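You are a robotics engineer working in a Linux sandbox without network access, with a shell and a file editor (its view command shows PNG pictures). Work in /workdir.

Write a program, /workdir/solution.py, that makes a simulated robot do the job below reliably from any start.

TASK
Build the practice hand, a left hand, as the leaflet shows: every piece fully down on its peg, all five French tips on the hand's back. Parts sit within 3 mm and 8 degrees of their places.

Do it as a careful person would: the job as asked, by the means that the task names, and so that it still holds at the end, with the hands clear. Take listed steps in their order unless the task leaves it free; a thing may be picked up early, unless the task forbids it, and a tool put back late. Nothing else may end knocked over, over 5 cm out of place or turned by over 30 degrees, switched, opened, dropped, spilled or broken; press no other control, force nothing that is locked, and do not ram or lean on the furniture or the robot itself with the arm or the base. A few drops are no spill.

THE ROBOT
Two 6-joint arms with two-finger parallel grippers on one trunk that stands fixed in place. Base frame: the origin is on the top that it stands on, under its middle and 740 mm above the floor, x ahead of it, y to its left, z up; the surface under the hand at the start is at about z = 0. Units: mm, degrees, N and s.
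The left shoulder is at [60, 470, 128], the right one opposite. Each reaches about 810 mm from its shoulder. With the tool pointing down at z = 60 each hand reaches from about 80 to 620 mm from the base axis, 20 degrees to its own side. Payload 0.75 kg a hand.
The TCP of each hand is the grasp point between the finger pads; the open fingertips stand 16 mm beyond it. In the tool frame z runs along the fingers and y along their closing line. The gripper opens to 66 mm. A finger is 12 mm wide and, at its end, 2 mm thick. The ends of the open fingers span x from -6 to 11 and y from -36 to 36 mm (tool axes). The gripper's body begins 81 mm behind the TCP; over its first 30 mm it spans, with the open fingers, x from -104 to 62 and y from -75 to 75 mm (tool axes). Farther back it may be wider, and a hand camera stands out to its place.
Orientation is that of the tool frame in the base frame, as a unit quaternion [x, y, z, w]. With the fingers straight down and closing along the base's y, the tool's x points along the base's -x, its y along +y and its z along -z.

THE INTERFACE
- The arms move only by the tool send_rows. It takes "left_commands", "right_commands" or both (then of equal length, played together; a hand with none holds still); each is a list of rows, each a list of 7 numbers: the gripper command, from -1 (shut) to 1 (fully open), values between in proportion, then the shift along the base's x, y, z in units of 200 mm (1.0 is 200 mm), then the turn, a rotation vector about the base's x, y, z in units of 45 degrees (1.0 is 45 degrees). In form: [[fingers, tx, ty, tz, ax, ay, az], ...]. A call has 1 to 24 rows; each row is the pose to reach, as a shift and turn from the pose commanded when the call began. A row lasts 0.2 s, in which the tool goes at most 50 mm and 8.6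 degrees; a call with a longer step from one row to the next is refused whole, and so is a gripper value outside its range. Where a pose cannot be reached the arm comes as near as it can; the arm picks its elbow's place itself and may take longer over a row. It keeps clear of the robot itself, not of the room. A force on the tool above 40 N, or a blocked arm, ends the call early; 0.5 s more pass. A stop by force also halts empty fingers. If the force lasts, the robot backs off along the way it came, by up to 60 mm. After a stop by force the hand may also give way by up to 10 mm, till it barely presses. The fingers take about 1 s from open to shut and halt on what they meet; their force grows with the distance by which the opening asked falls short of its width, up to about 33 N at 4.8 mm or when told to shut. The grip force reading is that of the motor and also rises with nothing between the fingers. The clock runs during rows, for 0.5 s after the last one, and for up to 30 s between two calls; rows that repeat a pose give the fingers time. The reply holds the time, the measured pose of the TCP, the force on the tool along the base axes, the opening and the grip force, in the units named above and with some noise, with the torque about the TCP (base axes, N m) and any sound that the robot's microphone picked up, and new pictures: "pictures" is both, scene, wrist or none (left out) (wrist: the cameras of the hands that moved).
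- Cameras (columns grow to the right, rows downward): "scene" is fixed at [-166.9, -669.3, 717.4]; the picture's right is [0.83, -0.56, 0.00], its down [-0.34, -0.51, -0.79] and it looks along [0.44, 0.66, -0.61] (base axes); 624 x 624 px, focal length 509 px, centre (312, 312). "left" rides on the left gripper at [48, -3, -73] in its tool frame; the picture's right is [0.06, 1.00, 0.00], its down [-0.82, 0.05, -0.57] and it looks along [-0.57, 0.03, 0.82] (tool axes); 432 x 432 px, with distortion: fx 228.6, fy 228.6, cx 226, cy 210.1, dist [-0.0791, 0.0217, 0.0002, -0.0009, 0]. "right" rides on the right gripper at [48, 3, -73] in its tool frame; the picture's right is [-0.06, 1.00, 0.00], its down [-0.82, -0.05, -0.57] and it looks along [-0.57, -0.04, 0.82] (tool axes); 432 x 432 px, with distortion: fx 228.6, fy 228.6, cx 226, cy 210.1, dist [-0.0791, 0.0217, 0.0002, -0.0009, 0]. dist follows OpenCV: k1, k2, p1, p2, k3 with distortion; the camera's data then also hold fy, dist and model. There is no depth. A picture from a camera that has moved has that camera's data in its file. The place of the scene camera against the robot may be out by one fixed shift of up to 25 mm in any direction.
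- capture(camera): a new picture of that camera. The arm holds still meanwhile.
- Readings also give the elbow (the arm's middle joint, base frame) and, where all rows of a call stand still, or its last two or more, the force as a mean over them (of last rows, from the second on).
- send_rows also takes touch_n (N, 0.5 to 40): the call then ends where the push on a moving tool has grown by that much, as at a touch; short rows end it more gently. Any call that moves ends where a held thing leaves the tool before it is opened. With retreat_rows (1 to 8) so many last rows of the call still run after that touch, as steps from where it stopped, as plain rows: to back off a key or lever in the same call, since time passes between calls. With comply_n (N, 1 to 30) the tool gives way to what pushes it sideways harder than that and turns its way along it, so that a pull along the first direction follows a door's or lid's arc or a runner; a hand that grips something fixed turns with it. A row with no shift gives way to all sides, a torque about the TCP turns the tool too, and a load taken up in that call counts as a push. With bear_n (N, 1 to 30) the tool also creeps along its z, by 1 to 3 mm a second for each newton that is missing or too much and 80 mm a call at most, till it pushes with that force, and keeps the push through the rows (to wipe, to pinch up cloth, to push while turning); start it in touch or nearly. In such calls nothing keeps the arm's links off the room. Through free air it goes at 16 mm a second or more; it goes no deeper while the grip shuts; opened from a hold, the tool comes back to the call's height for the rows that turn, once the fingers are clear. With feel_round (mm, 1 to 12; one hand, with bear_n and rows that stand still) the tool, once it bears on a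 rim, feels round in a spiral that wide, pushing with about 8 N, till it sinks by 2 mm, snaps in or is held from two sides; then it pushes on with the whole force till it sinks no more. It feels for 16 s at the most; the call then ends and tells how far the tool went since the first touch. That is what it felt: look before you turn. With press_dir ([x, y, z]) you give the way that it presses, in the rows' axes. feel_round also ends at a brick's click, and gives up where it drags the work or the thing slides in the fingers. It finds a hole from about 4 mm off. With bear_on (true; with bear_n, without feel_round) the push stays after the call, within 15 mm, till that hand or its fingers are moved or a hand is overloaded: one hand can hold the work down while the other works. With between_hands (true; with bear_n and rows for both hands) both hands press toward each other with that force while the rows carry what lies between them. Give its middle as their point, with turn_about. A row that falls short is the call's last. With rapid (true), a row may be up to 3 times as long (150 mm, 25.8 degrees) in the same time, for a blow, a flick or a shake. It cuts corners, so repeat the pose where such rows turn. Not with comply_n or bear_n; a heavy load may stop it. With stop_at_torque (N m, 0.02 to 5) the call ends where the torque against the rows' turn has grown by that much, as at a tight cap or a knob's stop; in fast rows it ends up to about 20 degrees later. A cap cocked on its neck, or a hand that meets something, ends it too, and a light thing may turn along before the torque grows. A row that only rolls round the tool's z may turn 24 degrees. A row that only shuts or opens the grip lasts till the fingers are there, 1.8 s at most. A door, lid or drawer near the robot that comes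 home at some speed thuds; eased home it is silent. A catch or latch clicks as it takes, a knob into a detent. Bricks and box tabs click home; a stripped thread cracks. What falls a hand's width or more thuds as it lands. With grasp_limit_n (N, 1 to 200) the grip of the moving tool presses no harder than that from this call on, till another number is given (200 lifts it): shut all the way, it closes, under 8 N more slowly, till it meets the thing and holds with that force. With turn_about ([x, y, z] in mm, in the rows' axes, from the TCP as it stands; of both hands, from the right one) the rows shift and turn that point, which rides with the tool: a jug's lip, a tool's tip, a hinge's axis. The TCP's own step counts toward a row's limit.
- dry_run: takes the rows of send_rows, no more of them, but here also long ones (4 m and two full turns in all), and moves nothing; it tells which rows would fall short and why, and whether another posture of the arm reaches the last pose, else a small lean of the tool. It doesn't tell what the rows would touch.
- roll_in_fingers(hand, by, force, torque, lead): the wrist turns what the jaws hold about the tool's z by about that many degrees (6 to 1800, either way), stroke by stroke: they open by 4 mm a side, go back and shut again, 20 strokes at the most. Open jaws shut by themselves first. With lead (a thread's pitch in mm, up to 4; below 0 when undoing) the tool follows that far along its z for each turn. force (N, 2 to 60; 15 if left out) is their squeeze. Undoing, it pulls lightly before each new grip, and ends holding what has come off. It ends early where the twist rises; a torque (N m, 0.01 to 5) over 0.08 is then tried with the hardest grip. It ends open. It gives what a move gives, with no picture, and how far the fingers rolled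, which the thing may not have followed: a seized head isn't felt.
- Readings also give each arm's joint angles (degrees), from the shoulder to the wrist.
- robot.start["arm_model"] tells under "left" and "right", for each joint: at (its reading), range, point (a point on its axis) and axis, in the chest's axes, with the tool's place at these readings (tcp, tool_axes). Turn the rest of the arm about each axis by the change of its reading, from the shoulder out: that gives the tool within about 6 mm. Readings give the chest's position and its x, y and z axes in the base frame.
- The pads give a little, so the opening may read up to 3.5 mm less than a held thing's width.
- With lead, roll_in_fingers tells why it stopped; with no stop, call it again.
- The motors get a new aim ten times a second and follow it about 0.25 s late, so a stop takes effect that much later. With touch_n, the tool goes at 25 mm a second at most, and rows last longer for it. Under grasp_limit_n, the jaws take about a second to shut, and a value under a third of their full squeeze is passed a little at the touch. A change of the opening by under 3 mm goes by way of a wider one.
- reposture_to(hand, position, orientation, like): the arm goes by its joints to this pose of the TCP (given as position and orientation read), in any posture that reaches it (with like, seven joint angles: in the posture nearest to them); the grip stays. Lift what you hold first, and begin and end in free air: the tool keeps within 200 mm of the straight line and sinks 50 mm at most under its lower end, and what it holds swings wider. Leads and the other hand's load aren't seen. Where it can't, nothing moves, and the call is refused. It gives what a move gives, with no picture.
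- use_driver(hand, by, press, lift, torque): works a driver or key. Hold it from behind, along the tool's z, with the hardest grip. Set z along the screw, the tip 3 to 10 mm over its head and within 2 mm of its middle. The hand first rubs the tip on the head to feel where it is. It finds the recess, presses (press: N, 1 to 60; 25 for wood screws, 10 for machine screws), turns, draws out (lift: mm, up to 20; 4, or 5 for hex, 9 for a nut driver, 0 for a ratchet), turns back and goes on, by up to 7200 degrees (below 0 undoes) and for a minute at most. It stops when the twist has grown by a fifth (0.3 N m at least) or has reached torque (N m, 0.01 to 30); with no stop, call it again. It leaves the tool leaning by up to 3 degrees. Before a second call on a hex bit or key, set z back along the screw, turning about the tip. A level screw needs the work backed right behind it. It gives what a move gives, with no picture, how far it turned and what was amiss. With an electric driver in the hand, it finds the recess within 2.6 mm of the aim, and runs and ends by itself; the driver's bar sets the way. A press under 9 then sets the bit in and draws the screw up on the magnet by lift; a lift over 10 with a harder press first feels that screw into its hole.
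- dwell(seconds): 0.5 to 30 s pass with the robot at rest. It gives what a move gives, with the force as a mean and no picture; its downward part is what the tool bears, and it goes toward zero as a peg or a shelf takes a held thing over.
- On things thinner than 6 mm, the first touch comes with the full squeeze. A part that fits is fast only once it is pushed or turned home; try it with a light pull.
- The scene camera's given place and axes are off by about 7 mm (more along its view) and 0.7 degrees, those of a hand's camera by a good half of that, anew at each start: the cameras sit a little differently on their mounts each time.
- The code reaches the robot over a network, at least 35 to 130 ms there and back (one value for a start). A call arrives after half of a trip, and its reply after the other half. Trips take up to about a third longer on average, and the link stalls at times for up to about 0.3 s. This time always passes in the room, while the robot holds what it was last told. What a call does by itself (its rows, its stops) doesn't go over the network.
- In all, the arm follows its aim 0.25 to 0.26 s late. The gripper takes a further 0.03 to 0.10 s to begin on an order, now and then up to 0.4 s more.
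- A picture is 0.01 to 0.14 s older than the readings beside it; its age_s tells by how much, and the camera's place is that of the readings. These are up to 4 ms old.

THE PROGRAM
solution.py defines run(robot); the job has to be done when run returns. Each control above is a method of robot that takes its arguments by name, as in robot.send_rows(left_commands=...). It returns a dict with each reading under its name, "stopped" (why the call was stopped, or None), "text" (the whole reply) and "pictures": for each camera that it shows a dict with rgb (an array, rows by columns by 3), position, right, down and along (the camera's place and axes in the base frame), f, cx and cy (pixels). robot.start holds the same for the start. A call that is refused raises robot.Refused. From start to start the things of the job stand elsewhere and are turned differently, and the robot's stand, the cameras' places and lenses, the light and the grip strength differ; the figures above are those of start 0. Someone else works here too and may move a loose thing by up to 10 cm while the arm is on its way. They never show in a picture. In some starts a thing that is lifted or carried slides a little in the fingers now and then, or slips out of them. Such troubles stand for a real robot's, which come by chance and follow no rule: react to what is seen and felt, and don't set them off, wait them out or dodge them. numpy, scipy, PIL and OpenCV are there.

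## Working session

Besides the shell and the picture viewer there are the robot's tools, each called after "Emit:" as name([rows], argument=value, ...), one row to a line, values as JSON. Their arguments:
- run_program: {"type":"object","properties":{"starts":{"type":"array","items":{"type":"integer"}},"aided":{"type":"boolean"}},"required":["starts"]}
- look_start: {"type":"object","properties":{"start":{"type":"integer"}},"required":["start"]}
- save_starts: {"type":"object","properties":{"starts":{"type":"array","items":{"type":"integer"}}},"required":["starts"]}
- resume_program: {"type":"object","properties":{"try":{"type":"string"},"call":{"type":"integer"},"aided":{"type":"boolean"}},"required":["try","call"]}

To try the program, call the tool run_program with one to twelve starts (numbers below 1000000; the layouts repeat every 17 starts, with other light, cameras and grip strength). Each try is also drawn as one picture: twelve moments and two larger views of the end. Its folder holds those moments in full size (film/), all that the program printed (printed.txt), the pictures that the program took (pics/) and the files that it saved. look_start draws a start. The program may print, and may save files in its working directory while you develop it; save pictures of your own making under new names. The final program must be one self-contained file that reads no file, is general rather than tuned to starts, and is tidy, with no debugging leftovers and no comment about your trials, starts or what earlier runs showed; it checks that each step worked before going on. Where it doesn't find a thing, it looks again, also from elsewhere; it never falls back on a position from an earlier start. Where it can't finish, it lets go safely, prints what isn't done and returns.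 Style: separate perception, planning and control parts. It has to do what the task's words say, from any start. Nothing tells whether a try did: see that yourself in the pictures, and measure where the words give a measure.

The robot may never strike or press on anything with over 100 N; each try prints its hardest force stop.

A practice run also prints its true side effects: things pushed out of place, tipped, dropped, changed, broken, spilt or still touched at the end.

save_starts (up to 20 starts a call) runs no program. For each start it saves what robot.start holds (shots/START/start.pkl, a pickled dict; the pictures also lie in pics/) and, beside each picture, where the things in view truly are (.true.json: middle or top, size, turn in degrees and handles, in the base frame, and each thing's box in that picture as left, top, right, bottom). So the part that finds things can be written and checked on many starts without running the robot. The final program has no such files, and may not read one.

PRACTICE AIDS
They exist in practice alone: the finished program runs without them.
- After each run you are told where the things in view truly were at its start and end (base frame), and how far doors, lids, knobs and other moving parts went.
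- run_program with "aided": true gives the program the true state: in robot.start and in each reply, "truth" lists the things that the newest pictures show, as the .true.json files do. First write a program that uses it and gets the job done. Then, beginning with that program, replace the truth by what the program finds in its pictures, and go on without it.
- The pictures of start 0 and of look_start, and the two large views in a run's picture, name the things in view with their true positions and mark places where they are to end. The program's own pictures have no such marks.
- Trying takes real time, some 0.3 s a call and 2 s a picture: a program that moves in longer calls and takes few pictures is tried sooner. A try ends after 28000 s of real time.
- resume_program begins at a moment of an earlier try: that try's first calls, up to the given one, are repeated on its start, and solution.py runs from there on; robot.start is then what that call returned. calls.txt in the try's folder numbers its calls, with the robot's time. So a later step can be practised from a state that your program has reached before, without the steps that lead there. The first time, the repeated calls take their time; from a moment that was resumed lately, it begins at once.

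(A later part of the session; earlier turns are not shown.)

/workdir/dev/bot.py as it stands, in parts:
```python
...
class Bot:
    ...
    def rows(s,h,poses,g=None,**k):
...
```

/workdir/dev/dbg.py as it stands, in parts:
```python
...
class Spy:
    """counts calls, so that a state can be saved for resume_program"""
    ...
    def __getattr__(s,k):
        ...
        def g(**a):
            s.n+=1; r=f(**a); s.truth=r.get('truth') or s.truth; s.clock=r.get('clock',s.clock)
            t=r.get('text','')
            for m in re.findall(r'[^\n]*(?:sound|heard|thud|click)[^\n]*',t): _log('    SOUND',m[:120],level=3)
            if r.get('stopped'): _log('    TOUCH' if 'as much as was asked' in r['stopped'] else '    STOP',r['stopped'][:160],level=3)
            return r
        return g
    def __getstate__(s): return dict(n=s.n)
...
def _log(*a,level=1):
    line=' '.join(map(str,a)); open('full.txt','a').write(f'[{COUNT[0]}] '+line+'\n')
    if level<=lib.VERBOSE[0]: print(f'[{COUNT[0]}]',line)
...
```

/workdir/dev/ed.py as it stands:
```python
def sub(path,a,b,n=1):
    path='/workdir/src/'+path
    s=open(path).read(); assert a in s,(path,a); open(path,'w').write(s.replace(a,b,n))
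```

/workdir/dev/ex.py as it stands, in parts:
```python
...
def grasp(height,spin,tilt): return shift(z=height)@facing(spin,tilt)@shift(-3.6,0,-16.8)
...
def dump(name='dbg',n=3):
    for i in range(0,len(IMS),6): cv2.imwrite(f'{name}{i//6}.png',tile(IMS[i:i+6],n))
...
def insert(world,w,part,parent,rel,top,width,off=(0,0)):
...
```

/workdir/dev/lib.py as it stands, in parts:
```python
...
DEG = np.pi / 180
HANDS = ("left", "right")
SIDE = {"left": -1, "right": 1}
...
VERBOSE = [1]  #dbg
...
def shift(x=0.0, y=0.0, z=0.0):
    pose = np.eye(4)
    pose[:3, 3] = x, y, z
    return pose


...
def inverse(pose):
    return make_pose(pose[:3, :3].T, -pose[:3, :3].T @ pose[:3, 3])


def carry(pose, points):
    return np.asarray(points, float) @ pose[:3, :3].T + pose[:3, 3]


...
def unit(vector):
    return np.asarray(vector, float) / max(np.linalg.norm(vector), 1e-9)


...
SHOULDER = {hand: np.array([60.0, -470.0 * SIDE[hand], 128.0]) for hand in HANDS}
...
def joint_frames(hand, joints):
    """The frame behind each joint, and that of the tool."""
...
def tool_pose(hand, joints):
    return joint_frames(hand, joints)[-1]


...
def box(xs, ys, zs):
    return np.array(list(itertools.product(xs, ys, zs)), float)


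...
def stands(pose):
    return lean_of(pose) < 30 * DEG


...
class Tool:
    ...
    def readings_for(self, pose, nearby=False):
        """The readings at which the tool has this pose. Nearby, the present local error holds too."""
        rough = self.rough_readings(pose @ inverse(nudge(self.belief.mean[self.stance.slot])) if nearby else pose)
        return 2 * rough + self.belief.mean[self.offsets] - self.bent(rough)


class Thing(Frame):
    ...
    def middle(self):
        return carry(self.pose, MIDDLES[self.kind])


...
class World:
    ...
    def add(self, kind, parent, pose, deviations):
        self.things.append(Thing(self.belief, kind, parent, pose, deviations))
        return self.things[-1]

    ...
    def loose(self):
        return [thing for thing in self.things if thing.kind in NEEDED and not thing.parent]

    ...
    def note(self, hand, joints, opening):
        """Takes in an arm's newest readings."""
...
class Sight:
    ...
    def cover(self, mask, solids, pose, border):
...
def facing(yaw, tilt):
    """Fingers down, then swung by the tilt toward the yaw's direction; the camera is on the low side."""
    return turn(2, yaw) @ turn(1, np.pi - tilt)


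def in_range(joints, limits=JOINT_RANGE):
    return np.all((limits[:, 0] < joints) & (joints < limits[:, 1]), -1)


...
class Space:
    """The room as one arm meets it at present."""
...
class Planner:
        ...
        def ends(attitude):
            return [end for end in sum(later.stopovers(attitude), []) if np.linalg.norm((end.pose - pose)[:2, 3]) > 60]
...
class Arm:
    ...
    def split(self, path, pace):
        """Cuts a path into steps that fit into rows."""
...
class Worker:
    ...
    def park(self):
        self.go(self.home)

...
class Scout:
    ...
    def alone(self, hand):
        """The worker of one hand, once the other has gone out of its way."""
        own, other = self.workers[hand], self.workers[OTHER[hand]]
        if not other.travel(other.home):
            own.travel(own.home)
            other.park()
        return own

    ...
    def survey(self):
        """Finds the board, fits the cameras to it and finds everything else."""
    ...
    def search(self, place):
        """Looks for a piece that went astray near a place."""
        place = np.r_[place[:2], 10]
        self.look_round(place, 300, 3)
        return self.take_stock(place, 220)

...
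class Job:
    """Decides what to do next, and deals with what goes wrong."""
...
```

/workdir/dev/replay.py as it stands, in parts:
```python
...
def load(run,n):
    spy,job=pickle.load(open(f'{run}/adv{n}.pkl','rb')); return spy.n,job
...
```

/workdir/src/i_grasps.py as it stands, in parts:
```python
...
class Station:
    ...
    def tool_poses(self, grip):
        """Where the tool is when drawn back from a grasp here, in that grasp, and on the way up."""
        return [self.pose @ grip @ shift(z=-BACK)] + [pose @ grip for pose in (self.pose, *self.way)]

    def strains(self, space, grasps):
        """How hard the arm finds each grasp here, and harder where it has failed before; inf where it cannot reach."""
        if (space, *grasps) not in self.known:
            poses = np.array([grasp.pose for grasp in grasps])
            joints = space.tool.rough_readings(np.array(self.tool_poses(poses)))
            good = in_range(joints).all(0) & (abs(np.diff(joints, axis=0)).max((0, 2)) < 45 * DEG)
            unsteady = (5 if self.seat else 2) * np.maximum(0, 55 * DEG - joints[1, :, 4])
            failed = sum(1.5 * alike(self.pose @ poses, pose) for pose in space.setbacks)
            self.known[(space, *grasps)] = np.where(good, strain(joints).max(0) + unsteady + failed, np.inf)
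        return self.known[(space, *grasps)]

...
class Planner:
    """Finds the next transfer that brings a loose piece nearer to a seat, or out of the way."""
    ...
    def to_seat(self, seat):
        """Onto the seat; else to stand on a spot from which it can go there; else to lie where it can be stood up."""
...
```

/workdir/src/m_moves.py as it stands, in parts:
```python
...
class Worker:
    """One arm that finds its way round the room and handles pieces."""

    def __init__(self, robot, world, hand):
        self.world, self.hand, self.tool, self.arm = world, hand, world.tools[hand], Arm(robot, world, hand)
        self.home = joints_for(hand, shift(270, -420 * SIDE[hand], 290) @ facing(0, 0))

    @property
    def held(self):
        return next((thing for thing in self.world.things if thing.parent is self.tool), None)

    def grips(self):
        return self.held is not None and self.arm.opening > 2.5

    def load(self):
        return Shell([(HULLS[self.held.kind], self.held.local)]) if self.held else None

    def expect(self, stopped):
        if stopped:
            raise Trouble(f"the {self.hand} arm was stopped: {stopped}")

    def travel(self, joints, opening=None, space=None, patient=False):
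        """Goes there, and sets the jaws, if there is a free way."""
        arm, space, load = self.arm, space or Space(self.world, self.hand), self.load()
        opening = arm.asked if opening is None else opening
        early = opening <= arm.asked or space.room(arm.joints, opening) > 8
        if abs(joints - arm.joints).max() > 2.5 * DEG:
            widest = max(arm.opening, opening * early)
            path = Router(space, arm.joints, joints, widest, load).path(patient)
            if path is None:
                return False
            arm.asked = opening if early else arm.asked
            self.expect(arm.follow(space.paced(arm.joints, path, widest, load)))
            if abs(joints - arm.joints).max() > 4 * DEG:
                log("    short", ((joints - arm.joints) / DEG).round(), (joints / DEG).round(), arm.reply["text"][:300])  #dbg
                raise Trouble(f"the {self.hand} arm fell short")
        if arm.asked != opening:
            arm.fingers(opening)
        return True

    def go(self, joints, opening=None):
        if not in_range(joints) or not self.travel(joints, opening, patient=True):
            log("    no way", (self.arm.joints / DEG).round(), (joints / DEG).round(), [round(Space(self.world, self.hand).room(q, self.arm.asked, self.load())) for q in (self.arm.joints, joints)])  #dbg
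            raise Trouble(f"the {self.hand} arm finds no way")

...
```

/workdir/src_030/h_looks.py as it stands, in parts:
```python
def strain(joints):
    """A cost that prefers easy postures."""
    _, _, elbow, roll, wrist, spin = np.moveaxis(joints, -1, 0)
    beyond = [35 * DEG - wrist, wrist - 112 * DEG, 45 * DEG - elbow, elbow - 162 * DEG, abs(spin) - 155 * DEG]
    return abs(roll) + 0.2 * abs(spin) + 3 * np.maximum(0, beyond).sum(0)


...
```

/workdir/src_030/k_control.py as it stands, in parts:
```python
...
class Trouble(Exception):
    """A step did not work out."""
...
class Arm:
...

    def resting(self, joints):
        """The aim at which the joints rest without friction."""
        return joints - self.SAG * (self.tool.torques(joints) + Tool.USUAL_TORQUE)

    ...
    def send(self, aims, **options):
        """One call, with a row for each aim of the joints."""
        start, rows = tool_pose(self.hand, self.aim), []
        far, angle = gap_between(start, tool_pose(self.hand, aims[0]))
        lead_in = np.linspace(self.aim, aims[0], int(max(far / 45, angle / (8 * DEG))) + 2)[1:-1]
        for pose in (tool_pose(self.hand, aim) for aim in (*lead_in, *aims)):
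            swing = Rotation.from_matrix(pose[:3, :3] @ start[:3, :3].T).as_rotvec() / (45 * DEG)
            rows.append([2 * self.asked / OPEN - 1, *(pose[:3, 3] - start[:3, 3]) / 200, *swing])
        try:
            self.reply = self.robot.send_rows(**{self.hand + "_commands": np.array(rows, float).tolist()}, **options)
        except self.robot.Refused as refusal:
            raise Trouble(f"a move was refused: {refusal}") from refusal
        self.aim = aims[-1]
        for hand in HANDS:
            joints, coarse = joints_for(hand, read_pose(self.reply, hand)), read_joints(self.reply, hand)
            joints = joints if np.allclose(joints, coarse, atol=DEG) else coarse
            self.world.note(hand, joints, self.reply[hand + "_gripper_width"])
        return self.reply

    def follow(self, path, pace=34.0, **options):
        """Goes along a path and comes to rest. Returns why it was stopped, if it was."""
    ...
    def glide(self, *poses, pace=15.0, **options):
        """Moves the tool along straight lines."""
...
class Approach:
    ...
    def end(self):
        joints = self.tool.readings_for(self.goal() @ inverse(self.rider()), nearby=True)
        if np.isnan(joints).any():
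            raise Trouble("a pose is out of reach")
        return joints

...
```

Emit:
run_program(starts=[217], aided=true)

```text
start 217: the program ran to its end; ended at 139 s after 65 calls; force stops 0; side effects: none; picture: runs/032_start217/film.png
truly, at the start (base frame, mm): wrist piece middle [305.0, -124.0, 37.0], turned 95.0 degrees; gold cuff middle [171.0, -262.0, 12.0], turned 68.0 degrees; palm piece middle [405.0, -294.0, 56.0], turned 105.0 degrees; long finger joint middle [226.0, 213.0, 30.0], turned -134.0 degrees; short finger joint middle [270.0, 365.0, 16.0], turned -151.0 degrees; fingertip middle [384.0, 148.0, 22.0], turned -114.0 degrees; long finger joint middle [457.0, 270.0, 30.0], turned 40.0 degrees; short finger joint middle [408.0, 81.0, 22.0], turned -118.0 degrees; fingertip middle [92.0, 311.0, 16.0], turned -153.0 degrees; long finger joint middle [203.0, 269.0, 30.0], turned -138.0 degrees; short finger joint middle [236.0, 4.0, 22.0], turned -78.0 degrees; fingertip middle [217.0, -123.0, 22.0], turned 155.0 degrees; long finger joint middle [199.0, 95.0, 30.0], turned -109.0 degrees; short finger joint middle [193.0, 51.0, 22.0], turned -170.0 degrees; fingertip middle [481.0, 370.0, 16.0], turned -80.0 degrees; thumb joint middle [131.0, 122.0, 11.0], turned -90.0 degrees
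truly, at the end (base frame, mm): wrist piece middle [305.0, -124.0, 37.0], turned 95.0 degrees; gold cuff middle [171.0, -262.0, 12.0], turned 68.0 degrees; palm piece middle [405.0, -294.0, 56.0], turned 105.0 degrees; long finger joint middle [226.0, 213.0, 30.0], turned -134.0 degrees; short finger joint middle [270.0, 365.0, 16.0], turned -151.0 degrees; fingertip middle [384.0, 148.0, 22.0], turned -114.0 degrees; long finger joint middle [457.0, 270.0, 30.0], turned 40.0 degrees; short finger joint middle [408.0, 81.0, 22.0], turned -118.0 degrees; fingertip middle [92.0, 311.0, 16.0], turned -153.0 degrees; long finger joint middle [203.0, 269.0, 30.0], turned -138.0 degrees; short finger joint middle [236.0, 4.0, 22.0], turned -78.0 degrees; fingertip middle [217.0, -123.0, 22.0], turned 155.0 degrees; long finger joint middle [199.0, 95.0, 30.0], turned -109.0 degrees; short finger joint middle [193.0, 51.0, 22.0], turned -170.0 degrees; fingertip middle [481.0, 370.0, 16.0], turned -80.0 degrees; thumb joint middle [131.0, 122.0, 11.0], turned -90.0 degrees
```

```bash
cd /workdir; grep -v -E "^(right_|chest|truth|left_(wrist|gripper|elbow|orient))" runs/032_start217/exp.txt | sed -E "s/'truth.*//" | cut -c1-700 | head -90
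```

```text
arrived [  18.4    1.6  147.1   36.9   78.3 -155. ] [  18.7    1.7  147.3   37.2   78.4 -155.3] None 
 clock: 132.5
left_position: [128.4, 323.6, 54.1]
left_mean force: [1.23, 0.93, 2.31]
left_joint angles: [18.4, 1.5, 0.0, 147.1, 36.9, 78.2, -155.0]
left joints allow a turn about the tool's z of: [0.0, -10.0]
['stopped', 'text', 'clock', 'left_position', 'left_orientation', 'left_wrist_force', 'left_mean force', 'left_wrist_torque', 'left_gripper_width', 'left_gripper_force', 'left_joint angles', 'left_elbow', 'right_position', 'right_orientation', 'right_wrist_force', 'right_mean force', 'right_wrist_torque', 'right_gripper_width', 'right_gripper_force', 'right_joint angles', 'right_elbow', "left joints allow a turn about the tool's z of", 'chest position', 'chest axes', 
inch [  18.4    1.6  147.1   36.9   78.3 -155. ] [  24.1    1.7  148.1   37.2   74.6 -155.3] None 
 clock: 133.4
left_position: [128.3, 323.6, 54.1]
left_joint angles: [18.4, 1.5, 0.0, 147.2, 36.9, 78.2, -155.0]
left hand out of reach, approached as far as the arm can: row 1 (row 1: the arm would meet the robot's body; short by 5.0 mm and 2.0 degrees)
left joints allow a turn about the tool's z of: [0.0, -10.0]
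inch [  18.4    1.6  147.2   36.9   78.3 -155. ] [  29.5    1.7  149.    37.2   70.8 -155.3] None 
 clock: 134.2
left_position: [128.0, 323.6, 54.0]
left_joint angles: [18.5, 1.5, 0.0, 147.2, 36.9, 78.2, -155.0]
left hand out of reach, approached as far as the arm can: row 1 (row 1: the arm would meet the robot's body; short by 4.0 mm and 2.0 degrees)
left joints allow a turn about the tool's z of: [0.0, -10.0]
inch [  18.5    1.5  147.2   36.9   78.3 -155. ] [  34.9    1.7  149.9   37.2   66.9 -155.3] None 
 clock: 135.1
left_position: [127.9, 323.6, 54.0]
left_joint angles: [18.5, 1.5, 0.0, 147.2, 36.9, 78.2, -155.0]
left hand out of reach, approached as far as the arm can: row 1 (row 1: the arm would meet the robot's body; short by 5.0 mm and 2.0 degrees)
left joints allow a turn about the tool's z of: [0.0, -10.0]
plain [  18.6    1.6  147.2   36.9   78.3 -154.9] [  40.3    1.7  150.8   37.2   63.1 -155.3] None 
 clock: 135.9
left_position: [127.8, 323.5, 53.9]
left_joint angles: [18.5, 1.5, 0.0, 147.2, 36.9, 78.2, -155.0]
left hand out of reach, approached as far as the arm can: row 1 (row 1: the arm would meet the robot's body; short by 5.0 mm and 2.0 degrees)
left joints allow a turn about the tool's z of: [0.0, -10.0]
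hold [  18.6    1.5  147.2   36.9   78.2 -154.9] [  40.3    1.7  150.8   37.2   63.1 -155.3] None 
 clock: 136.7
left_position: [127.6, 323.5, 53.9]
left_mean force: [1.73, 0.35, 1.32]
left_joint angles: [18.5, 1.5, 0.0, 147.2, 36.9, 78.2, -155.0]
left joints allow a turn about the tool's z of: [0.0, -10.0]
dry (0, 0, 0.1) {'stopped': None, 'text': 'every row is in reach', 'every row is in reach': '', 
dry (0, 0, -0.1) {'stopped': None, 'text': "left hand would fall short: row 1, 2, 3, 4 (row 1: the arm would meet the robot's body; short by 5.0 mm and 0.0 degrees; no clear posture reaches the last pose from here; it does with the tool turned by [7.0, 5.0, -12.0] degrees about the base axes)", 'left hand would fall short': "row 1, 2, 3, 4 (row 1: the arm would meet the robot's body; short by 5.0 mm and 0.0 degrees; no clear posture reaches the last pose from here; it does with the tool turned by [7.0, 5.0, -12.0] degrees about the base axes)", 
dry (0.1, 0, 0) {'stopped': None, 'text': 'every row is in reach', 'every row is in reach': '', 
dry (-0.1, 0, 0) {'stopped': None, 'text': "left hand would fall short: row 2, 3, 4 (row 2: the arm would meet the robot's body; short by 4.0 mm and 0.0 degrees; no clear posture reaches the last pose from here; it does with the tool turned by [7.0, 5.0, -12.0] degrees about the base axes)", 'left hand would fall short': "row 2, 3, 4 (row 2: the arm would meet the robot's body; short by 4.0 mm and 0.0 degrees; no clear posture reaches the last pose from here; it does with the tool turned by [7.0, 5.0, -12.0] degrees about the base axes)", 
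dry (0, 0.1, 0) {'stopped': None, 'text': "left hand would fall short: row 2, 3, 4 (row 2: the arm would meet the robot's body; short by 4.0 mm and 0.0 degrees; no clear posture reaches the last pose from here; it does with the tool turned by [7.0, 5.0, -12.0] degrees about the base axes)", 'left hand would fall short': "row 2, 3, 4 (row 2: the arm would meet the robot's body; short by 4.0 mm and 0.0 degrees; no clear posture reaches the last pose from here; it does with the tool turned by [7.0, 5.0, -12.0] degrees about the base axes)", 
dry (0, -0.1, 0) {'stopped': None, 'text': 'every row is in reach', 'every row is in reach': '', 
away clock: 138.8
left_position: [142.2, 307.6, 69.8]
left_mean force: [-2.56, 2.05, -1.06]
left_joint angles: [20.9, 1.6, 0.0, 142.4, 38.2, 82.0, -150.5]
left joints allow a turn about the tool's z of: [20.0, -320.0]
```

```bash
cd /workdir; grep -c -E "fell short|did not get round" runs/02[4-9]_*/full.txt runs/031_*/full.txt | grep -v ":0"; cat > solution.py <<'EOF'
import sys; sys.path.insert(0,'/workdir/dev')
from dbg import *
def run(robot):
    lib.VERBOSE[0]=0
    spy=Spy(robot); job=Job(spy); job.scout.survey(); world=job.world; rng=np.random.default_rng(int(re.findall(r'\d+',os.getcwd())[-1])); data=[]
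    for hand in HANDS:
        w=job.scout.alone(hand); arm=w.arm; w.park(); space=Space(world,hand,list(world.things),True)
        start=tool_pose(hand,arm.aim); n=0
        while n<330:
            if rng.random()<.7:
                r,a=rng.uniform(90,270),rng.uniform(-20,140)*DEG*SIDE[hand]; p=SHOULDER[hand][:2]+r*np.array([np.cos(a),np.sin(a)])
            else: p=rng.uniform((-60,-200),(170,200))
            pose=shift(*p,rng.choice([rng.uniform(10,35),rng.uniform(35,250)],p=[.7,.3]))@facing(rng.uniform(0,6.283),rng.uniform(-55,55)*DEG)
            q=arm.tool.readings_for(pose)
            if not in_range(q): continue
            room=space.room(q,38)
            if room<0: continue
            n+=1
            via=arm.tool.readings_for(shift(z=90)@shift(*40*unit(np.r_[p-SHOULDER[hand][:2],0]))@pose)
            if np.isnan(via).any(): continue
            path=list(np.linspace(arm.aim,via,13)[1:])+list(np.linspace(via,q,13)[1:]); rows=[]
            for j in path:
                P=tool_pose(hand,j); rows.append([0,*(P[:3,3]-start[:3,3])/200,*Rotation.from_matrix(P[:3,:3]@start[:3,:3].T).as_rotvec()/(45*DEG)])
            try: t=robot.dry_run(**{hand+'_commands':np.array(rows).tolist()})['text']
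            except robot.Refused as e: t='REFUSED '+str(e)
            data.append((hand,np.array(path),[space.room(j,38) for j in path],t))
        pickle.dump((data,spy,job),open('guard.pkl','wb'))
EOF
```

```text
runs/024_start11/full.txt:1
runs/024_start13/full.txt:2
runs/024_start34/full.txt:1
runs/028_start102/full.txt:2
runs/028_start110/full.txt:2
runs/028_start114/full.txt:2
runs/028_start115/full.txt:1
runs/031_start217/full.txt:1
```

Emit:
run_program(starts=[217,2], aided=true)

```text
start 217: the program ran to its end; ended at 226 s after 674 calls; force stops 0; side effects: none; picture: runs/033_start217/film.png
truly, at the start (base frame, mm): wrist piece middle [305.0, -124.0, 37.0], turned 95.0 degrees; gold cuff middle [171.0, -262.0, 12.0], turned 68.0 degrees; palm piece middle [405.0, -294.0, 56.0], turned 105.0 degrees; long finger joint middle [226.0, 213.0, 30.0], turned -134.0 degrees; short finger joint middle [270.0, 365.0, 16.0], turned -151.0 degrees; fingertip middle [384.0, 148.0, 22.0], turned -114.0 degrees; long finger joint middle [457.0, 270.0, 30.0], turned 40.0 degrees; short finger joint middle [408.0, 81.0, 22.0], turned -118.0 degrees; fingertip middle [92.0, 311.0, 16.0], turned -153.0 degrees; long finger joint middle [203.0, 269.0, 30.0], turned -138.0 degrees; short finger joint middle [236.0, 4.0, 22.0], turned -78.0 degrees; fingertip middle [217.0, -123.0, 22.0], turned 155.0 degrees; long finger joint middle [199.0, 95.0, 30.0], turned -109.0 degrees; short finger joint middle [193.0, 51.0, 22.0], turned -170.0 degrees; fingertip middle [481.0, 370.0, 16.0], turned -80.0 degrees; thumb joint middle [131.0, 122.0, 11.0], turned -90.0 degrees
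truly, at the end (base frame, mm): wrist piece middle [305.0, -124.0, 37.0], turned 95.0 degrees; gold cuff middle [171.0, -262.0, 12.0], turned 68.0 degrees; palm piece middle [405.0, -294.0, 56.0], turned 105.0 degrees; long finger joint middle [226.0, 213.0, 30.0], turned -134.0 degrees; short finger joint middle [270.0, 365.0, 16.0], turned -151.0 degrees; fingertip middle [384.0, 148.0, 22.0], turned -114.0 degrees; long finger joint middle [457.0, 270.0, 30.0], turned 40.0 degrees; short finger joint middle [408.0, 81.0, 22.0], turned -118.0 degrees; fingertip middle [92.0, 311.0, 16.0], turned -153.0 degrees; long finger joint middle [203.0, 269.0, 30.0], turned -138.0 degrees; short finger joint middle [236.0, 4.0, 22.0], turned -78.0 degrees; fingertip middle [217.0, -123.0, 22.0], turned 155.0 degrees; long finger joint middle [199.0, 95.0, 30.0], turned -109.0 degrees; short finger joint middle [193.0, 51.0, 22.0], turned -170.0 degrees; fingertip middle [481.0, 370.0, 16.0], turned -80.0 degrees; thumb joint middle [131.0, 122.0, 11.0], turned -90.0 degrees

start 2: the program ran to its end; ended at 188 s after 681 calls; force stops 0; side effects: none; picture: runs/033_start2/film.png
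truly, at the start (base frame, mm): wrist piece middle [335.0, -95.0, 37.0], turned -90.0 degrees; palm piece middle [408.0, -188.0, 56.0], turned -38.0 degrees; long finger joint middle [270.0, 407.0, 24.0], turned 43.0 degrees; short finger joint middle [251.0, 43.0, 22.0], turned -63.0 degrees; fingertip middle [463.0, 235.0, 22.0], turned 82.0 degrees; long finger joint middle [444.0, 182.0, 30.0], turned -159.0 degrees; short finger joint middle [406.0, 352.0, 22.0], turned 158.0 degrees; fingertip middle [177.0, 358.0, 22.0], turned -83.0 degrees; long finger joint middle [199.0, 166.0, 30.0], turned 163.0 degrees; short finger joint middle [454.0, 397.0, 16.0], turned 83.0 degrees; fingertip middle [422.0, 139.0, 22.0], turned -166.0 degrees; long finger joint middle [367.0, 305.0, 30.0], turned 161.0 degrees; short finger joint middle [170.0, 229.0, 22.0], turned 64.0 degrees; fingertip middle [405.0, -73.0, 22.0], turned -180.0 degrees; thumb joint middle [174.0, -111.0, 26.0], turned -175.0 degrees; thumb tip middle [200.0, -169.0, 24.0], turned 111.0 degrees
truly, at the end (base frame, mm): wrist piece middle [335.0, -95.0, 37.0], turned -90.0 degrees; gold cuff middle [283.0, -229.0, 12.0], turned -112.0 degrees; palm piece middle [408.0, -188.0, 56.0], turned -38.0 degrees; long finger joint middle [270.0, 407.0, 24.0], turned 43.0 degrees; short finger joint middle [251.0, 43.0, 22.0], turned -63.0 degrees; fingertip middle [463.0, 235.0, 22.0], turned 82.0 degrees; long finger joint middle [444.0, 182.0, 30.0], turned -159.0 degrees; short finger joint middle [406.0, 352.0, 22.0], turned 158.0 degrees; fingertip middle [177.0, 358.0, 22.0], turned -83.0 degrees; long finger joint middle [199.0, 166.0, 30.0], turned 163.0 degrees; short finger joint middle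 [454.0, 397.0, 16.0], turned 83.0 degrees; fingertip middle [422.0, 139.0, 22.0], turned -166.0 degrees; long finger joint middle [367.0, 305.0, 30.0], turned 161.0 degrees; short finger joint middle [170.0, 229.0, 22.0], turned 64.0 degrees; fingertip middle [405.0, -73.0, 22.0], turned -180.0 degrees; thumb joint middle [174.0, -111.0, 26.0], turned -175.0 degrees
```

```bash
cd /workdir; ls runs/033_start217 runs/033_start2; cat > dev/t62.py <<'EOF'
import sys,glob; sys.path.insert(0,'/workdir/dev')
from replay import *
import collections
D=[]
for r in glob.glob('/workdir/runs/033*'):
    data,spy,job=pickle.load(open(r+'/guard.pkl','rb')); D+=[(job,*d) for d in data]
c=collections.Counter(re.sub(r'[-\d.]+','N',re.sub(r'row [\d, ]+','row ',d[4]))[:110].replace('left','H').replace('right','H') for d in D)
for k,v in c.most_common(12): print(v,k)
print([d[4] for d in D if 'body' in d[4]][:3])
EOF
python dev/t62.py; grep -h -B3 -E "fell short|did not get round" runs/028_start1{10,14,15}/full.txt | grep -v INCH | cut -c1-330
```

```text
runs/033_start2:
calls.txt
film
film.png
guard.pkl
pics
printed.txt
solution.py

runs/033_start217:
calls.txt
film
film.png
guard.pkl
pics
printed.txt
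solution.py
911 every row is in reach
132 H hand would fall short: row (row : joint N at its end (N is at the shoulder); short by N mm and N degrees
114 H hand would fall short: row (row : joint N at its end (N is at the shoulder); short by N mm and N degrees;
46 H hand would fall short: row (row : the arm would meet the robot's body; short by N mm and N degrees; no cl
36 H hand would fall short: row (row : the arm would meet the robot's body; short by N mm and N degrees; no c
7 H hand would fall short: row (row : the arm would meet the robot's body; short by N mm and N degrees; anoth
4 H hand would fall short: row (row : joint N, N at its end (N is at the shoulder); short by N mm and N degr
3 H hand would fall short: row (row : the arm would meet the robot's body; short by N mm and N degrees; anot
1 H hand would fall short: row (row : the arm is stretched; short by N mm and N degrees; another posture of 
["left hand would fall short: row 23, 24 (row 23: the arm would meet the robot's body; short by 8.0 mm and 0.0 degrees; no clear posture reaches the last pose from here)", "left hand would fall short: row 24 (row 24: the arm would meet the robot's body; short by 5.0 mm and 0.0 degrees; no clear posture reaches the last pose from here; it does with the tool turned by [9.0, 12.0, 0.0] degrees about the base axes)", "left hand would fall short: row 22, 23, 24 (row 22: the arm would meet the robot's body; short by 10.0 mm and 0.0 degrees; no clear posture reaches the last pose from here)"]
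[103]       0.68 -0.87 2.8
[103]     grasp 0.8 -0.9 2.8 -0.8 -1.4 0.1
[103]     TROUBLE the jaws did not get round the short joint [179. 367.  37.]
--
[106]       -1.15 -0.16 4.9
[106]     grasp -1.1 -0.2 4.9 1.5 1.5 -0.5
[106]     TROUBLE the jaws did not get round the short joint [173. 366.  40.]
--
[96]       0.48 0.05 4.6
[96]     grasp 0.5 0.2 4.6 0.2 1.0 0.1
[96]     TROUBLE the jaws did not get round the short joint [152. 351.  33.]
--
left_gripper_width: 13.9
left_gripper_force: 21.0
left_joint angles: [60.2, 27.7, 0.0, 40.
[168]     TROUBLE the left arm fell short [282.   8. 282.]
--
left_gripper_force: 0.0
left_joint angles: [24.5, -15.9, 0.0, 151.1, 34.1, 71.0, -142.6]
left_elbow: [3
[187]     TROUBLE the left arm fell short [131. 322.  61.]
```

```bash
cd /workdir; cat > dev/t62.py <<'EOF'
import sys,glob; sys.path.insert(0,'/workdir/dev')
from replay import *
import collections
D=[]
for r in glob.glob('/workdir/runs/033*'):
    data,spy,job=pickle.load(open(r+'/guard.pkl','rb')); D+=[(job,*d) for d in data]
ok=[];bad=[];ends=[]
for job,hand,path,rooms,t in D:
    m=re.search(r'\(row (\d+): ([^;]*)',t)
    k=int(m[1])-1 if m else 24
    ok+=[(hand,path[i],rooms[i]) for i in range(max(10,k-8),k)]
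    if m and 'body' in m[2]: bad.append((hand,path[k],rooms[k],path[k-1]))
    elif m and in_range(path[k]): ends.append((m[2][:20],hand,(path[k]/DEG).round()))
print(len(ends),'joint ends inside my range'); 
for e in ends[:12]: print(e)
pickle.dump((ok,bad),open('/tmp/guard.pkl','wb'))
print(len(ok),len(bad))
for hand,q,room,_ in sorted(bad,key=lambda b:-b[2])[:40]:
    P=tool_pose(hand,q); print(hand[0],(q/DEG).round().astype(int),round(room),(P[:3,3]*(1,-SIDE[hand],1)).round().astype(int),round(np.linalg.norm((P[:3,3]-SHOULDER[hand])[:2])))
EOF
python dev/t62.py; python - <<'EOF'
import pickle,glob
s=pickle.load(open(glob.glob('/workdir/shots/*/start.pkl')[0],'rb'))
print([ (j['range']) for j in s['arm_model']['left']['joints']] if 'joints' in s['arm_model']['left'] else s['arm_model']['left'])
EOF
```

```text
207 joint ends inside my range
('joint 6 at its end (', 'left', array([  73.,   -8.,  114.,   -3.,   71., -113.]))
('joint 6 at its end (', 'left', array([  69.,   16.,   95.,   18.,  109., -127.]))
('joint 6 at its end (', 'left', array([  64.,   -2.,   90.,   18.,  117., -114.]))
('joint 6 at its end (', 'left', array([105.,  -4., 121., -49.,  57., -65.]))
('joint 6 at its end (', 'left', array([  43.,   -3.,  126.,   21.,   95., -153.]))
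('joint 6 at its end (', 'left', array([ 92., -12., 122.,  -4.,  70., -97.]))
('joint 6 at its end (', 'left', array([101.,  -1.,  86., -43.,  85., -93.]))
('joint 6 at its end (', 'left', array([ 90.,  -7., 114.,  14.,  87., -98.]))
('joint 6 at its end (', 'left', array([ 94.,   3., 114., -41.,  56., -82.]))
('joint 6 at its end (', 'left', array([  53.,  -13.,  130.,  -20.,   53., -119.]))
('joint 6 at its end (', 'left', array([  63.,    4.,  107.,   17.,   96., -121.]))
('joint 6 at its end (', 'left', array([  79.,    6.,   70.,   11.,  119., -104.]))
7999 92
l [ 42 -13 140  10  82  14] 38 [142 353  81] 143
r [ 97   0 134  -1  95   0] 33 [ 48 345  89] 125
l [ 32  -3 136 -16  87 -21] 30 [207 441  78] 150
l [-14  -5 136  -2  93  -7] 29 [175 507  91] 121
l [110   7 134 -14  89 165] 29 [ 59 327  62] 143
l [ 27  -5 141   4  80   1] 28 [167 399  55] 129
l [ 30 -23 151 -24  62 -64] 28 [226 457  57] 166
r [  16   -3  138   19   83 -159] 28 [173 369  69] 151
l [  6 -11 139   9  86  12] 27 [182 426  83] 130
r [124  -9 148 -27  65 -34] 25 [ 48 305  38] 166
l [ 70  -3 140 -16  79 158] 24 [158 363  55] 145
l [ 20 -25 151 -16  60 113] 23 [219 462  55] 160
r [ 28 -24 152  -6  54 -79] 23 [215 407  46] 167
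l [ 26 -14 151 -28  62 -42] 22 [220 483  38] 161
r [ 22  -1 148  38  68  30] 22 [144 312  37] 179
r [ 37  -9 142  18  74  26] 22 [141 337  57] 156
l [127  -6 155 -51  65 147] 21 [ 96 284  44] 190
l [ 78 -15 152  40  67  42] 21 [-25 313  60] 178
l [ 22  -7 143  10  73  15] 21 [176 388  46] 142
r [112 -21 142  -5  87  -9] 21 [ 34 361 101] 112
r [105 -16 150 -19  58 -46] 20 [ 71 306  34] 165
r [ 41  -7 153  41  64  36] 20 [ 79 298  37] 173
l [ 61  -8 153  41  66  31] 20 [ 15 302  42] 174
l [  56    0  155   57   66 -152] 19 [  7 276  40] 201
l [  35  -13  150   33   73 -144] 19 [ 98 316  63] 158
r [ -35  -11  146   19   63 -141] 19 [223 514  39] 169
r [  6 -19 142   5  88   8] 19 [164 442  98] 108
l [  47  -26  151   18   60 -111] 18 [128 321  58] 163
l [ 72   1 138 -25  89 -21] 18 [181 375  78] 154
r [108 -17 149  -5  56 -32] 17 [ 26 312  34] 162
l [  26  -19  156  -34   31 -115] 16 [283 427  30] 227
l [112 -16 145  10  70  22] 16 [-25 351  56] 146
l [ 83 -11 146  23  70  31] 16 [  4 322  52] 158
l [ 26 -18 149   8  60  31] 15 [185 380  40] 154
l [  44    3  154   53   68 -156] 15 [ 43 282  36] 189
r [ 49 -19 152  14  53  58] 15 [136 322  32] 166
r [ 34 -20 152   1  49  47] 14 [202 369  31] 174
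r [  55  -26  149   26   74 -127] 14 [ 64 320  85] 150
l [  -9  -26  151   13   60 -119] 14 [212 455  54] 153
l [-11 -21 148   8  66  25] 14 [209 475  57] 149
{'at': [27.17, -7.5, 0.0, 91.1, -0.08, 97.51, 27.08], 'range': [[-175.0, 175.0], [-104.0, 70.0], [0.0, 0.0], [2.0, 178.0], [-175.0, 175.0], [-105.0, 126.0], [-175.0, 175.0]], 'point': [[60.0, 470.0, -48.0], [60.0, 470.0, 0.0], [60.0, 470.0, 0.0], [77.7, 460.9, 305.2], [254.5, 370.2, 327.5], [342.9, 324.8, 338.7], [341.2, 325.8, 233.9]], 'axis': [[0.0, 0.0, -1.0], [0.4566, 0.8897, 0.0], [0.0, 0.0, 0.0], [0.4566, 0.8897, 0.0], [-0.8841, 0.4538, -0.1114], [0.4565, 0.8897, 0.0015], [0.0165, -0.0101, 0.9998]], 'slides': [False, False, False, False, False, False, False], 'tcp': [339.7, 326.8, 139.0], 'tool_axes': [[-0.9999, 0.0006, 0.0157], [0.0007, 0.9999, 0.0101], [-0.0157, 0.0101, -0.9998]]}
```

```bash
cd /workdir; cat > dev/t63.py <<'EOF'
import sys,glob; sys.path.insert(0,'/workdir/dev')
from replay import *
ok,bad=pickle.load(open('/tmp/guard.pkl','rb'))
def P(h,q):
    T=shift(*-SHOULDER[h]*(1,1,0))@tool_pose(h,q); return T
near=lambda h,q: np.linalg.norm(P(h,q)[:2,3])<300
OK=np.array([P(h,q) for h,q,r in ok if r>0]); B=[(h,q,r) for h,q,r,_ in bad if r>-2]
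far=[b for b in B if not near(*b[:2])]; print('far',[( tool_pose(h,q)[:3,3].round(),round(r)) for h,q,r in far])
B=[b for b in B if near(*b[:2])]; BB=np.array([P(h,q) for h,q,r in B]); print(len(OK),len(BB))
def dist(T,p,ztop):
    x=T[:,:3,:3]@p+T[:,:3,3]; return np.sqrt(x[:,0]**2+x[:,1]**2+np.maximum(0,x[:,2]-ztop)**2)
res=[]
for px in (-60,-40,-20,0,20,40):
  for pz in range(-200,1,10):
    for zt in (60,100,128,160,200,400):
        p=np.array([px,0,pz]); a,b=dist(OK,p,zt),dist(BB,p,zt); thr=np.percentile(b,92)
        res.append(((a<thr).sum(),px,pz,zt,round(thr),round(b.max()),round(a.min()),(a<b.max()).sum()))
for r in sorted(res)[:10]: print(r)
EOF
python dev/t63.py
```

```text
far [(array([ 57., -59.,  51.]), 10)]
7857 80
(np.int64(284), -20, -60, 60, 191, 220, 155, np.int64(1441))
(np.int64(303), -20, -70, 60, 196, 215, 160, np.int64(1031))
(np.int64(336), 0, -60, 60, 189, 237, 140, np.int64(2527))
(np.int64(370), 0, -70, 60, 194, 233, 142, np.int64(2125))
(np.int64(377), -20, -50, 60, 191, 224, 150, np.int64(1890))
(np.int64(382), -20, -80, 60, 202, 213, 163, np.int64(749))
(np.int64(428), -20, -90, 60, 208, 221, 162, np.int64(911))
(np.int64(481), 0, -70, 100, 187, 229, 138, np.int64(2539))
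(np.int64(488), -20, -70, 100, 192, 213, 148, np.int64(1493))
(np.int64(488), 0, -80, 60, 202, 229, 144, np.int64(1705))
```

```bash
cd /workdir; cat > dev/t63.py <<'EOF'
import sys,glob; sys.path.insert(0,'/workdir/dev')
from replay import *
ok,bad=pickle.load(open('/tmp/guard.pkl','rb'))
near=lambda h,q: np.linalg.norm((tool_pose(h,q)[:3,3]-SHOULDER[h])[:2])<290
def rel(h,q):
    F=joint_frames(h,q); return [shift(*-SHOULDER[h])@F[-1],inverse(F[0])@F[-1],inverse(F[1])@F[-1]]
O=np.array([rel(h,q) for h,q,r in ok if near(h,q)]); Bq=[(h,q,r) for h,q,r,_ in bad if near(h,q)]; B=np.array([rel(h,q) for h,q,r in Bq]); print(len(O),len(B))
ps=box((-100,-80,-60,-40,-20,0,20,40,60),(-60,-30,0,30,60),np.arange(-160,21,20)); left=np.ones(len(B),bool); cover=[]
for f,cs in ((0,box((-30,0,30),(0,),np.arange(-128,41,20))),(1,box((-30,0,30),(0,),np.arange(-100,41,20))),(2,box((0,),(0,),np.arange(0,200,30)))):
    for p in ps:
        xo=O[:,f,:3,:3]@p+O[:,f,:3,3]; xb=B[:,f,:3,:3]@p+B[:,f,:3,3]
        thr=cdist(xo,cs).min(0); db=cdist(xb,cs)
        for k,c in enumerate(cs): cover.append((f,p,c,thr[k],db[:,k]<thr[k]))
for it in range(8):
    f,p,c,thr,cov=max(cover,key=lambda e:(e[4]&left).sum()); print(f,p,c,round(thr),(cov&left).sum(),cov.sum()); left&=~cov
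print(left.sum())
EOF
python dev/t63.py
```

```text
6435 80
0 [ 20.  60. -60.] [  0.   0. -48.] 114 15 15
0 [  0. -30. -60.] [   0.    0. -108.] 158 10 10
0 [ 40. -60.   0.] [  30.    0. -108.] 76 5 5
0 [-100.    0. -120.] [ 30.   0. -88.] 116 4 4
0 [  0.   0. -20.] [  0.   0. -88.] 141 4 4
0 [ 20.  30. -20.] [ 30.   0. -48.] 95 4 4
0 [-20. -60. -80.] [ 30.   0. -48.] 94 3 5
0 [ 0. 60.  0.] [   0.    0. -108.] 108 3 6
32
```

```bash
cd /workdir; cat src/h_looks.py; cat > dev/t64.py <<'EOF'
import sys,glob; sys.path.insert(0,'/workdir/dev')
from replay import *
ok,bad=pickle.load(open('/tmp/guard.pkl','rb'))
def d(h,q):
    x=carry(tool_pose(h,q),(-20,0,-75))-SHOULDER[h]*(1,1,0); return np.sqrt(x[0]**2+x[1]**2+max(0,x[2]-60)**2)
O=np.array([(d(h,q),q[2]/DEG,r) for h,q,r in ok if r>0]); B=np.array([(d(h,q),q[2]/DEG,r) for h,q,r,_ in bad if r>0])
for name,k,bins in (('d',0,np.arange(140,260,10)),('j3',1,np.arange(120,171,5))):
    print(name,bins); print('  ok ',np.histogram(O[:,k],bins)[0]); print('  bad',np.histogram(B[:,k],bins)[0])
used=[]
for f in glob.glob('/workdir/runs/02[78]*/full.txt')+glob.glob('/workdir/runs/031*/full.txt'):
    last=None; L=open(f).read().split('\n')
    for n,l in enumerate(L):
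        w=l.split()
        if len(w)>9 and w[1]=='INCH': last=(w[2],np.array(w[4:10],float)*DEG)
        if len(w)>2 and w[1]=='grasp' and last: used.append((round(d(*last)),round(last[1][2]/DEG),f.split('/')[-2],tool_pose(*last)[:2,3].round(),'FAIL' if 'did not get' in L[n+1] else ''))
for u in sorted(used,key=lambda u:u[0])[:16]: print(*u)
EOF
python dev/t64.py
```

```text
def strain(joints):
    """A cost that prefers easy postures."""
    _, _, elbow, roll, wrist, spin = np.moveaxis(joints, -1, 0)
    beyond = [35 * DEG - wrist, wrist - 112 * DEG, 45 * DEG - elbow, elbow - 162 * DEG, abs(spin) - 155 * DEG]
    return abs(roll) + 0.2 * abs(spin) + 3 * np.maximum(0, beyond).sum(0)


def viewpoints(world, space, target, distance, wish, lowest=0.0, room=15.0):
    """Postures in which the hand's camera sees a point clear of the jaws, the best first.

    wish gives a cost for the direction of view.
    """
    camera, sight, found = world.cameras[space.hand].local[:3, 3], unit((-0.14, 0, 1)), []
    for yaw, tilt in itertools.product(np.arange(0, 360, 20) * DEG, np.array([-20, -8, 5, 18, 30, 42, 54, 66]) * DEG):
        pose = facing(yaw, tilt)
        way = pose[:3, :3] @ sight
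        pose[:3, 3] = target - distance * way - pose[:3, :3] @ camera
        joints = space.tool.readings_for(pose)
        if in_range(joints) and abs(joints[3]) < 100 * DEG and pose[2, 3] > lowest:
            effort = 0.25 * np.linalg.norm(joints - space.tool.stance.joints)
            found.append((wish(way) + 0.4 * strain(joints) + effort, joints))
    return (joints for _, joints in sorted(found, key=lambda entry: entry[0]) if space.room(joints, OPEN) > room)


def toward(azimuth, lean):
    """A wish for a direction of view."""
    best = np.array([np.cos(azimuth) * np.sin(lean), np.sin(azimuth) * np.sin(lean), -np.cos(lean)])
    return lambda way: 4 * np.linalg.norm(way - best)


def sameness(way, known):
    """1 for a direction of view that is among the known ones, 0 for one that is square to them all."""
    return 1 - min([1.0] + [np.linalg.norm(np.cross(way, other)) for other in known])


def unhidden(world, target, without, lean, hand=None, step=(0, 0, 0)):
    """A wish for a free view of a point at about this lean, past a hand's gripper once that has made a step."""
    placed = [(HULLS[thing.kind], thing.pose) for thing in world.things
              if thing.kind != "board" and thing not in without]
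    placed += [(solid, np.eye(4)) for solid in MAST] + [(LEAFLET, world.leaflet)]
    if hand:
        pose, opening = shift(*step) @ world.tools[hand].pose, world.tools[hand].stance.opening
        placed += [(solid, pose) for solid in GRIPPER_BODY]
        placed += [(solid, pose @ shift(y=side * opening / 2)) for side in JAWS for solid in JAWS[side]]
    shell, depths = Shell(placed), np.arange(12, 160, 6.0)[:, None]

    def wish(way):
        gap = shell.distance(np.eye(4), np.c_[target - depths * way, 0 * depths], 12)
        return 2.5 * abs(np.arccos(-way[2]) - lean) + 0.25 * (12 - gap)
    return wish


d [140 150 160 170 180 190 200 210 220 230 240 250]
  ok  [  0   0  13  35 100 220 331 464 511 538 511]
  bad [ 0  0  6 13 36 20  4  1  0  0  0]
j3 [120 125 130 135 140 145 150 155 160 165 170]
  ok  [ 745  859  977 1001  854  532  253   92   28    2]
  bad [ 0  0  2  7 13 18 30  7  2  1]
160 150 028_start110 [176. 368.] FAIL
166 147 031_start216 [144. 341.] 
168 148 028_start114 [146. 340.] FAIL
169 143 027_start29 [133. 349.] 
171 148 031_start217 [122. 325.] FAIL
176 143 028_start110 [181. 372.] 
178 151 028_start114 [ 168. -319.] 
180 150 027_start29 [ 169. -319.] 
180 150 031_start216 [ 168. -319.] 
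187 151 028_start110 [182. 369.] FAIL
188 143 027_start51 [205. 377.] 
188 143 027_start34 [206. 376.] 
188 144 031_start221 [206. 376.] 
193 147 028_start114 [153. 339.] 
193 141 028_start111 [131. 358.] 
193 146 031_start219 [ 97. 328.] 
```

```bash
cd /workdir; cat > /tmp/e4.py <<'EOF'
import sys; sys.path.insert(0,'/workdir/dev')
from ed import sub
sub('h_looks.py','''def viewpoints(''','''def cramp(hand, poses):
    """A cost for tool poses so near the arm's own foot that the robot may keep the arm back."""
    body = poses[..., :3, :] @ (-20, 0, -75, 1) - SHOULDER[hand] * (1, 1, 0)
    body[..., 2] = np.maximum(0, body[..., 2] - 60)
    return np.maximum(0, 205 - np.linalg.norm(body, axis=-1)) / 20


def viewpoints(''')
sub('i_grasps.py','''            self.known[(space, *grasps)] = np.where(good, strain(joints).max(0) + unsteady + failed, np.inf)
''','''            costs = strain(joints).max(0) + cramp(space.hand, self.pose @ poses) + unsteady + failed
            self.known[(space, *grasps)] = np.where(good, costs, np.inf)
''')
sub('k_control.py','''        except self.robot.Refused as refusal:
            raise Trouble(f"a move was refused: {refusal}") from refusal
        self.aim = aims[-1]
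        for hand in HANDS:
''','''        except self.robot.Refused as refusal:
            self.aim = self.resting(self.joints)
            raise Trouble(f"a move was refused: {refusal}") from refusal
        for hand in HANDS:
''')
sub('k_control.py','''            self.world.note(hand, joints, self.reply[hand + "_gripper_width"])
        return self.reply
''','''            self.world.note(hand, joints, self.reply[hand + "_gripper_width"])
        self.aim = self.resting(self.joints) if self.fell_short else aims[-1]
        return self.reply
''')
sub('k_control.py','''    def resting(self, joints):
''','''    @property
    def fell_short(self):
        """Whether the robot kept the arm back in the last call, as it does near its own body."""
        return "out of reach" in self.reply["text"]

    def resting(self, joints):
''')
sub('k_control.py','''        if stopped:
            arm.aim = aim + jump + arm.joints - before
''','''        if arm.fell_short:
            raise Trouble(f"the {arm.hand} arm fell short")
        if stopped:
            arm.aim = aim + jump + arm.joints - before
''')
sub('m_moves.py','''  #dbg
                raise Trouble(f"the {self.hand} arm fell short")
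''','''  #dbg
                self.make_room()
                raise Trouble(f"the {self.hand} arm fell short")
''')
sub('m_moves.py','''    def go(self, joints, opening=None):
''','''    def make_room(self):
        """Shifts the tool a little, the way that is most open."""
        space, load, pose = Space(self.world, self.hand), self.load(), self.tool.pose

        def room(step):
            postures = [self.tool.readings_for(shift(*share * step) @ pose) for share in (0.5, 1)]
            return sum(space.room(joints, self.arm.opening, load) for joints in postures)
        steps = [25 * unit(way) for way in box((-1, 0, 1), (-1, 0, 1), (0, 1))]
        self.arm.glide(shift(*max(steps, key=room)) @ pose)

    def go(self, joints, opening=None):
''')
EOF
python /tmp/e4.py; bash dev/mk.sh
python - <<'EOF'
s=open('/workdir/dev/dbg.py').read()
s=s.replace("            if r.get('stopped'): _log(","            for m in re.findall(r'[^\\n]*out of reach[^\\n]*',t): _log('    STOP SHORT',m[:5],m[55:170],level=3)\n            if r.get('stopped'): _log(",1)
open('/workdir/dev/dbg.py','w').write(s)
EOF
cat > dev/t65.py <<'EOF'
import sys,glob; sys.path.insert(0,'/workdir/dev')
from replay import *
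real=lib.cramp; out=[]; part=int(sys.argv[1])
for r in sorted(glob.glob('/workdir/runs/02[78]*')+glob.glob('/workdir/runs/031*'))[part::2]:
    seen=set()
    for n in range(1,30):
        if not os.path.exists(f'{r}/adv{n}.pkl'): break
        try: c,job=load(r,n)
        except Exception as e: break
        seat=next((s for s in job.seats if s.piece is None),None)
        if not seat or not seat.parent: continue
        for p in job.world.loose():
            key=tuple((p.middle/15).round())
            if p.kind==seat.kind and key not in seen and min(np.linalg.norm((p.middle-SHOULDER[h])[:2]) for h in HANDS)<215:
                seen.add(key); row=[r[-12:],p.kind,p.middle.round(),stands(p.pose)]
                for f in (lambda h,P:0,real):
                    lib.cramp=f; t=Planner(job.world,p).to_seat(seat)
                    row.append(t and (t.hand,[job.world.tools[t.hand].readings_for(P) for P in t.start.tool_poses(t.grasp.pose)[:2]],t.cost,t.end.seat,stands(t.end.pose),float(real(t.hand,t.start.pose@t.grasp.pose))))
                out.append(row); print(*row[:4],*[x and (x[0][0],round(x[2],1),x[3],bool(x[4]),round(x[5],1)) for x in row[4:]],flush=True)
pickle.dump(out,open(f'/workdir/dev/near{part}.pkl','wb'))
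EOF
export OMP_NUM_THREADS=1; (timeout 560 python dev/t65.py 0 > /tmp/n0.txt 2>&1 &); timeout 560 python dev/t65.py 1 > /tmp/n1.txt 2>&1; sleep 10; cat /tmp/n0.txt /tmp/n1.txt | sed 's/np.float64//g' | awk '!/0\.0\) .*0\.0\)$/' | cut -c1-170; cat /tmp/n0.txt /tmp/n1.txt | wc -l; ls dev/near*.pkl
```

```text
/027_start29 short joint [148. 351.  14.] True ('l', (1.5), True, True, 2.2) ('l', (2.0), True, True, 0.2)
/027_start29 thumb tip [ 167. -309.   21.] True ('r', (1.2), True, True, 1.2) ('r', (1.3), True, True, 0.0)
/027_start34 long joint [206. 373.  21.] True ('l', (0.5), True, True, 0.1) ('l', (0.6), True, True, 0.1)
028_start106 long joint [203. 358.  21.] True ('l', (1.4), True, True, 0.4) ('l', (1.6), True, True, 0.0)
028_start111 short joint [118. 367.  14.] True ('l', (3.4), False, True, 0.8) ('l', (4.1), False, True, 0.8)
028_start115 fingertip [ 96. 313.  13.] True ('l', (2.1), True, True, 1.9) ('l', (3.2), True, True, 0.0)
031_start216 short joint [148. 351.  14.] True ('l', (1.5), True, True, 2.2) ('l', (1.9), True, True, 0.2)
031_start216 thumb tip [ 167. -309.   22.] True ('r', (1.3), True, True, 1.2) ('r', (1.3), True, True, 0.0)
/027_start19 fingertip [181. 357.  19.] True ('l', (0.7), True, True, 0.3) ('l', (1.0), True, True, 0.3)
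/027_start32 long joint [ 87. 343.  26.] True ('l', (0.7), True, True, 0.8) ('l', (1.6), True, True, 0.8)
/027_start51 long joint [207. 375.  20.] True ('l', (0.5), True, True, 0.3) ('l', (0.9), True, True, 0.3)
s/027_start9 short joint [117. 366.  14.] True ('l', (3.3), False, True, 0.7) ('l', (3.8), False, True, 0.7)
028_start110 short joint [174. 367.  20.] True ('l', (0.6), True, True, 1.1) ('l', (1.7), True, True, 1.1)
028_start114 short joint [147. 351.  14.] True ('l', (1.8), True, True, 1.0) ('l', (2.2), True, True, 0.3)
028_start114 thumb tip [ 167. -308.   21.] True ('r', (1.2), True, True, 1.2) ('r', (1.3), True, True, 0.0)
031_start217 fingertip [ 96. 313.  13.] True ('l', (2.1), True, True, 1.8) ('l', (3.1), True, True, 0.0)
031_start219 long joint [ 89. 344.  26.] True ('l', (0.7), True, True, 0.9) ('l', (1.6), True, True, 0.9)
031_start221 long joint [207. 375.  21.] True ('l', (0.5), True, True, 0.1) ('l', (0.5), True, True, 0.1)
031_start223 fingertip [181. 357.  19.] True ('l', (0.8), True, True, 0.2) ('l', (1.0), True, True, 0.2)
031_start225 long joint [204. 356.  21.] True ('l', (1.3), True, True, 0.3) ('l', (1.6), True, True, 0.0)
49
dev/near0.pkl
dev/near1.pkl
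```

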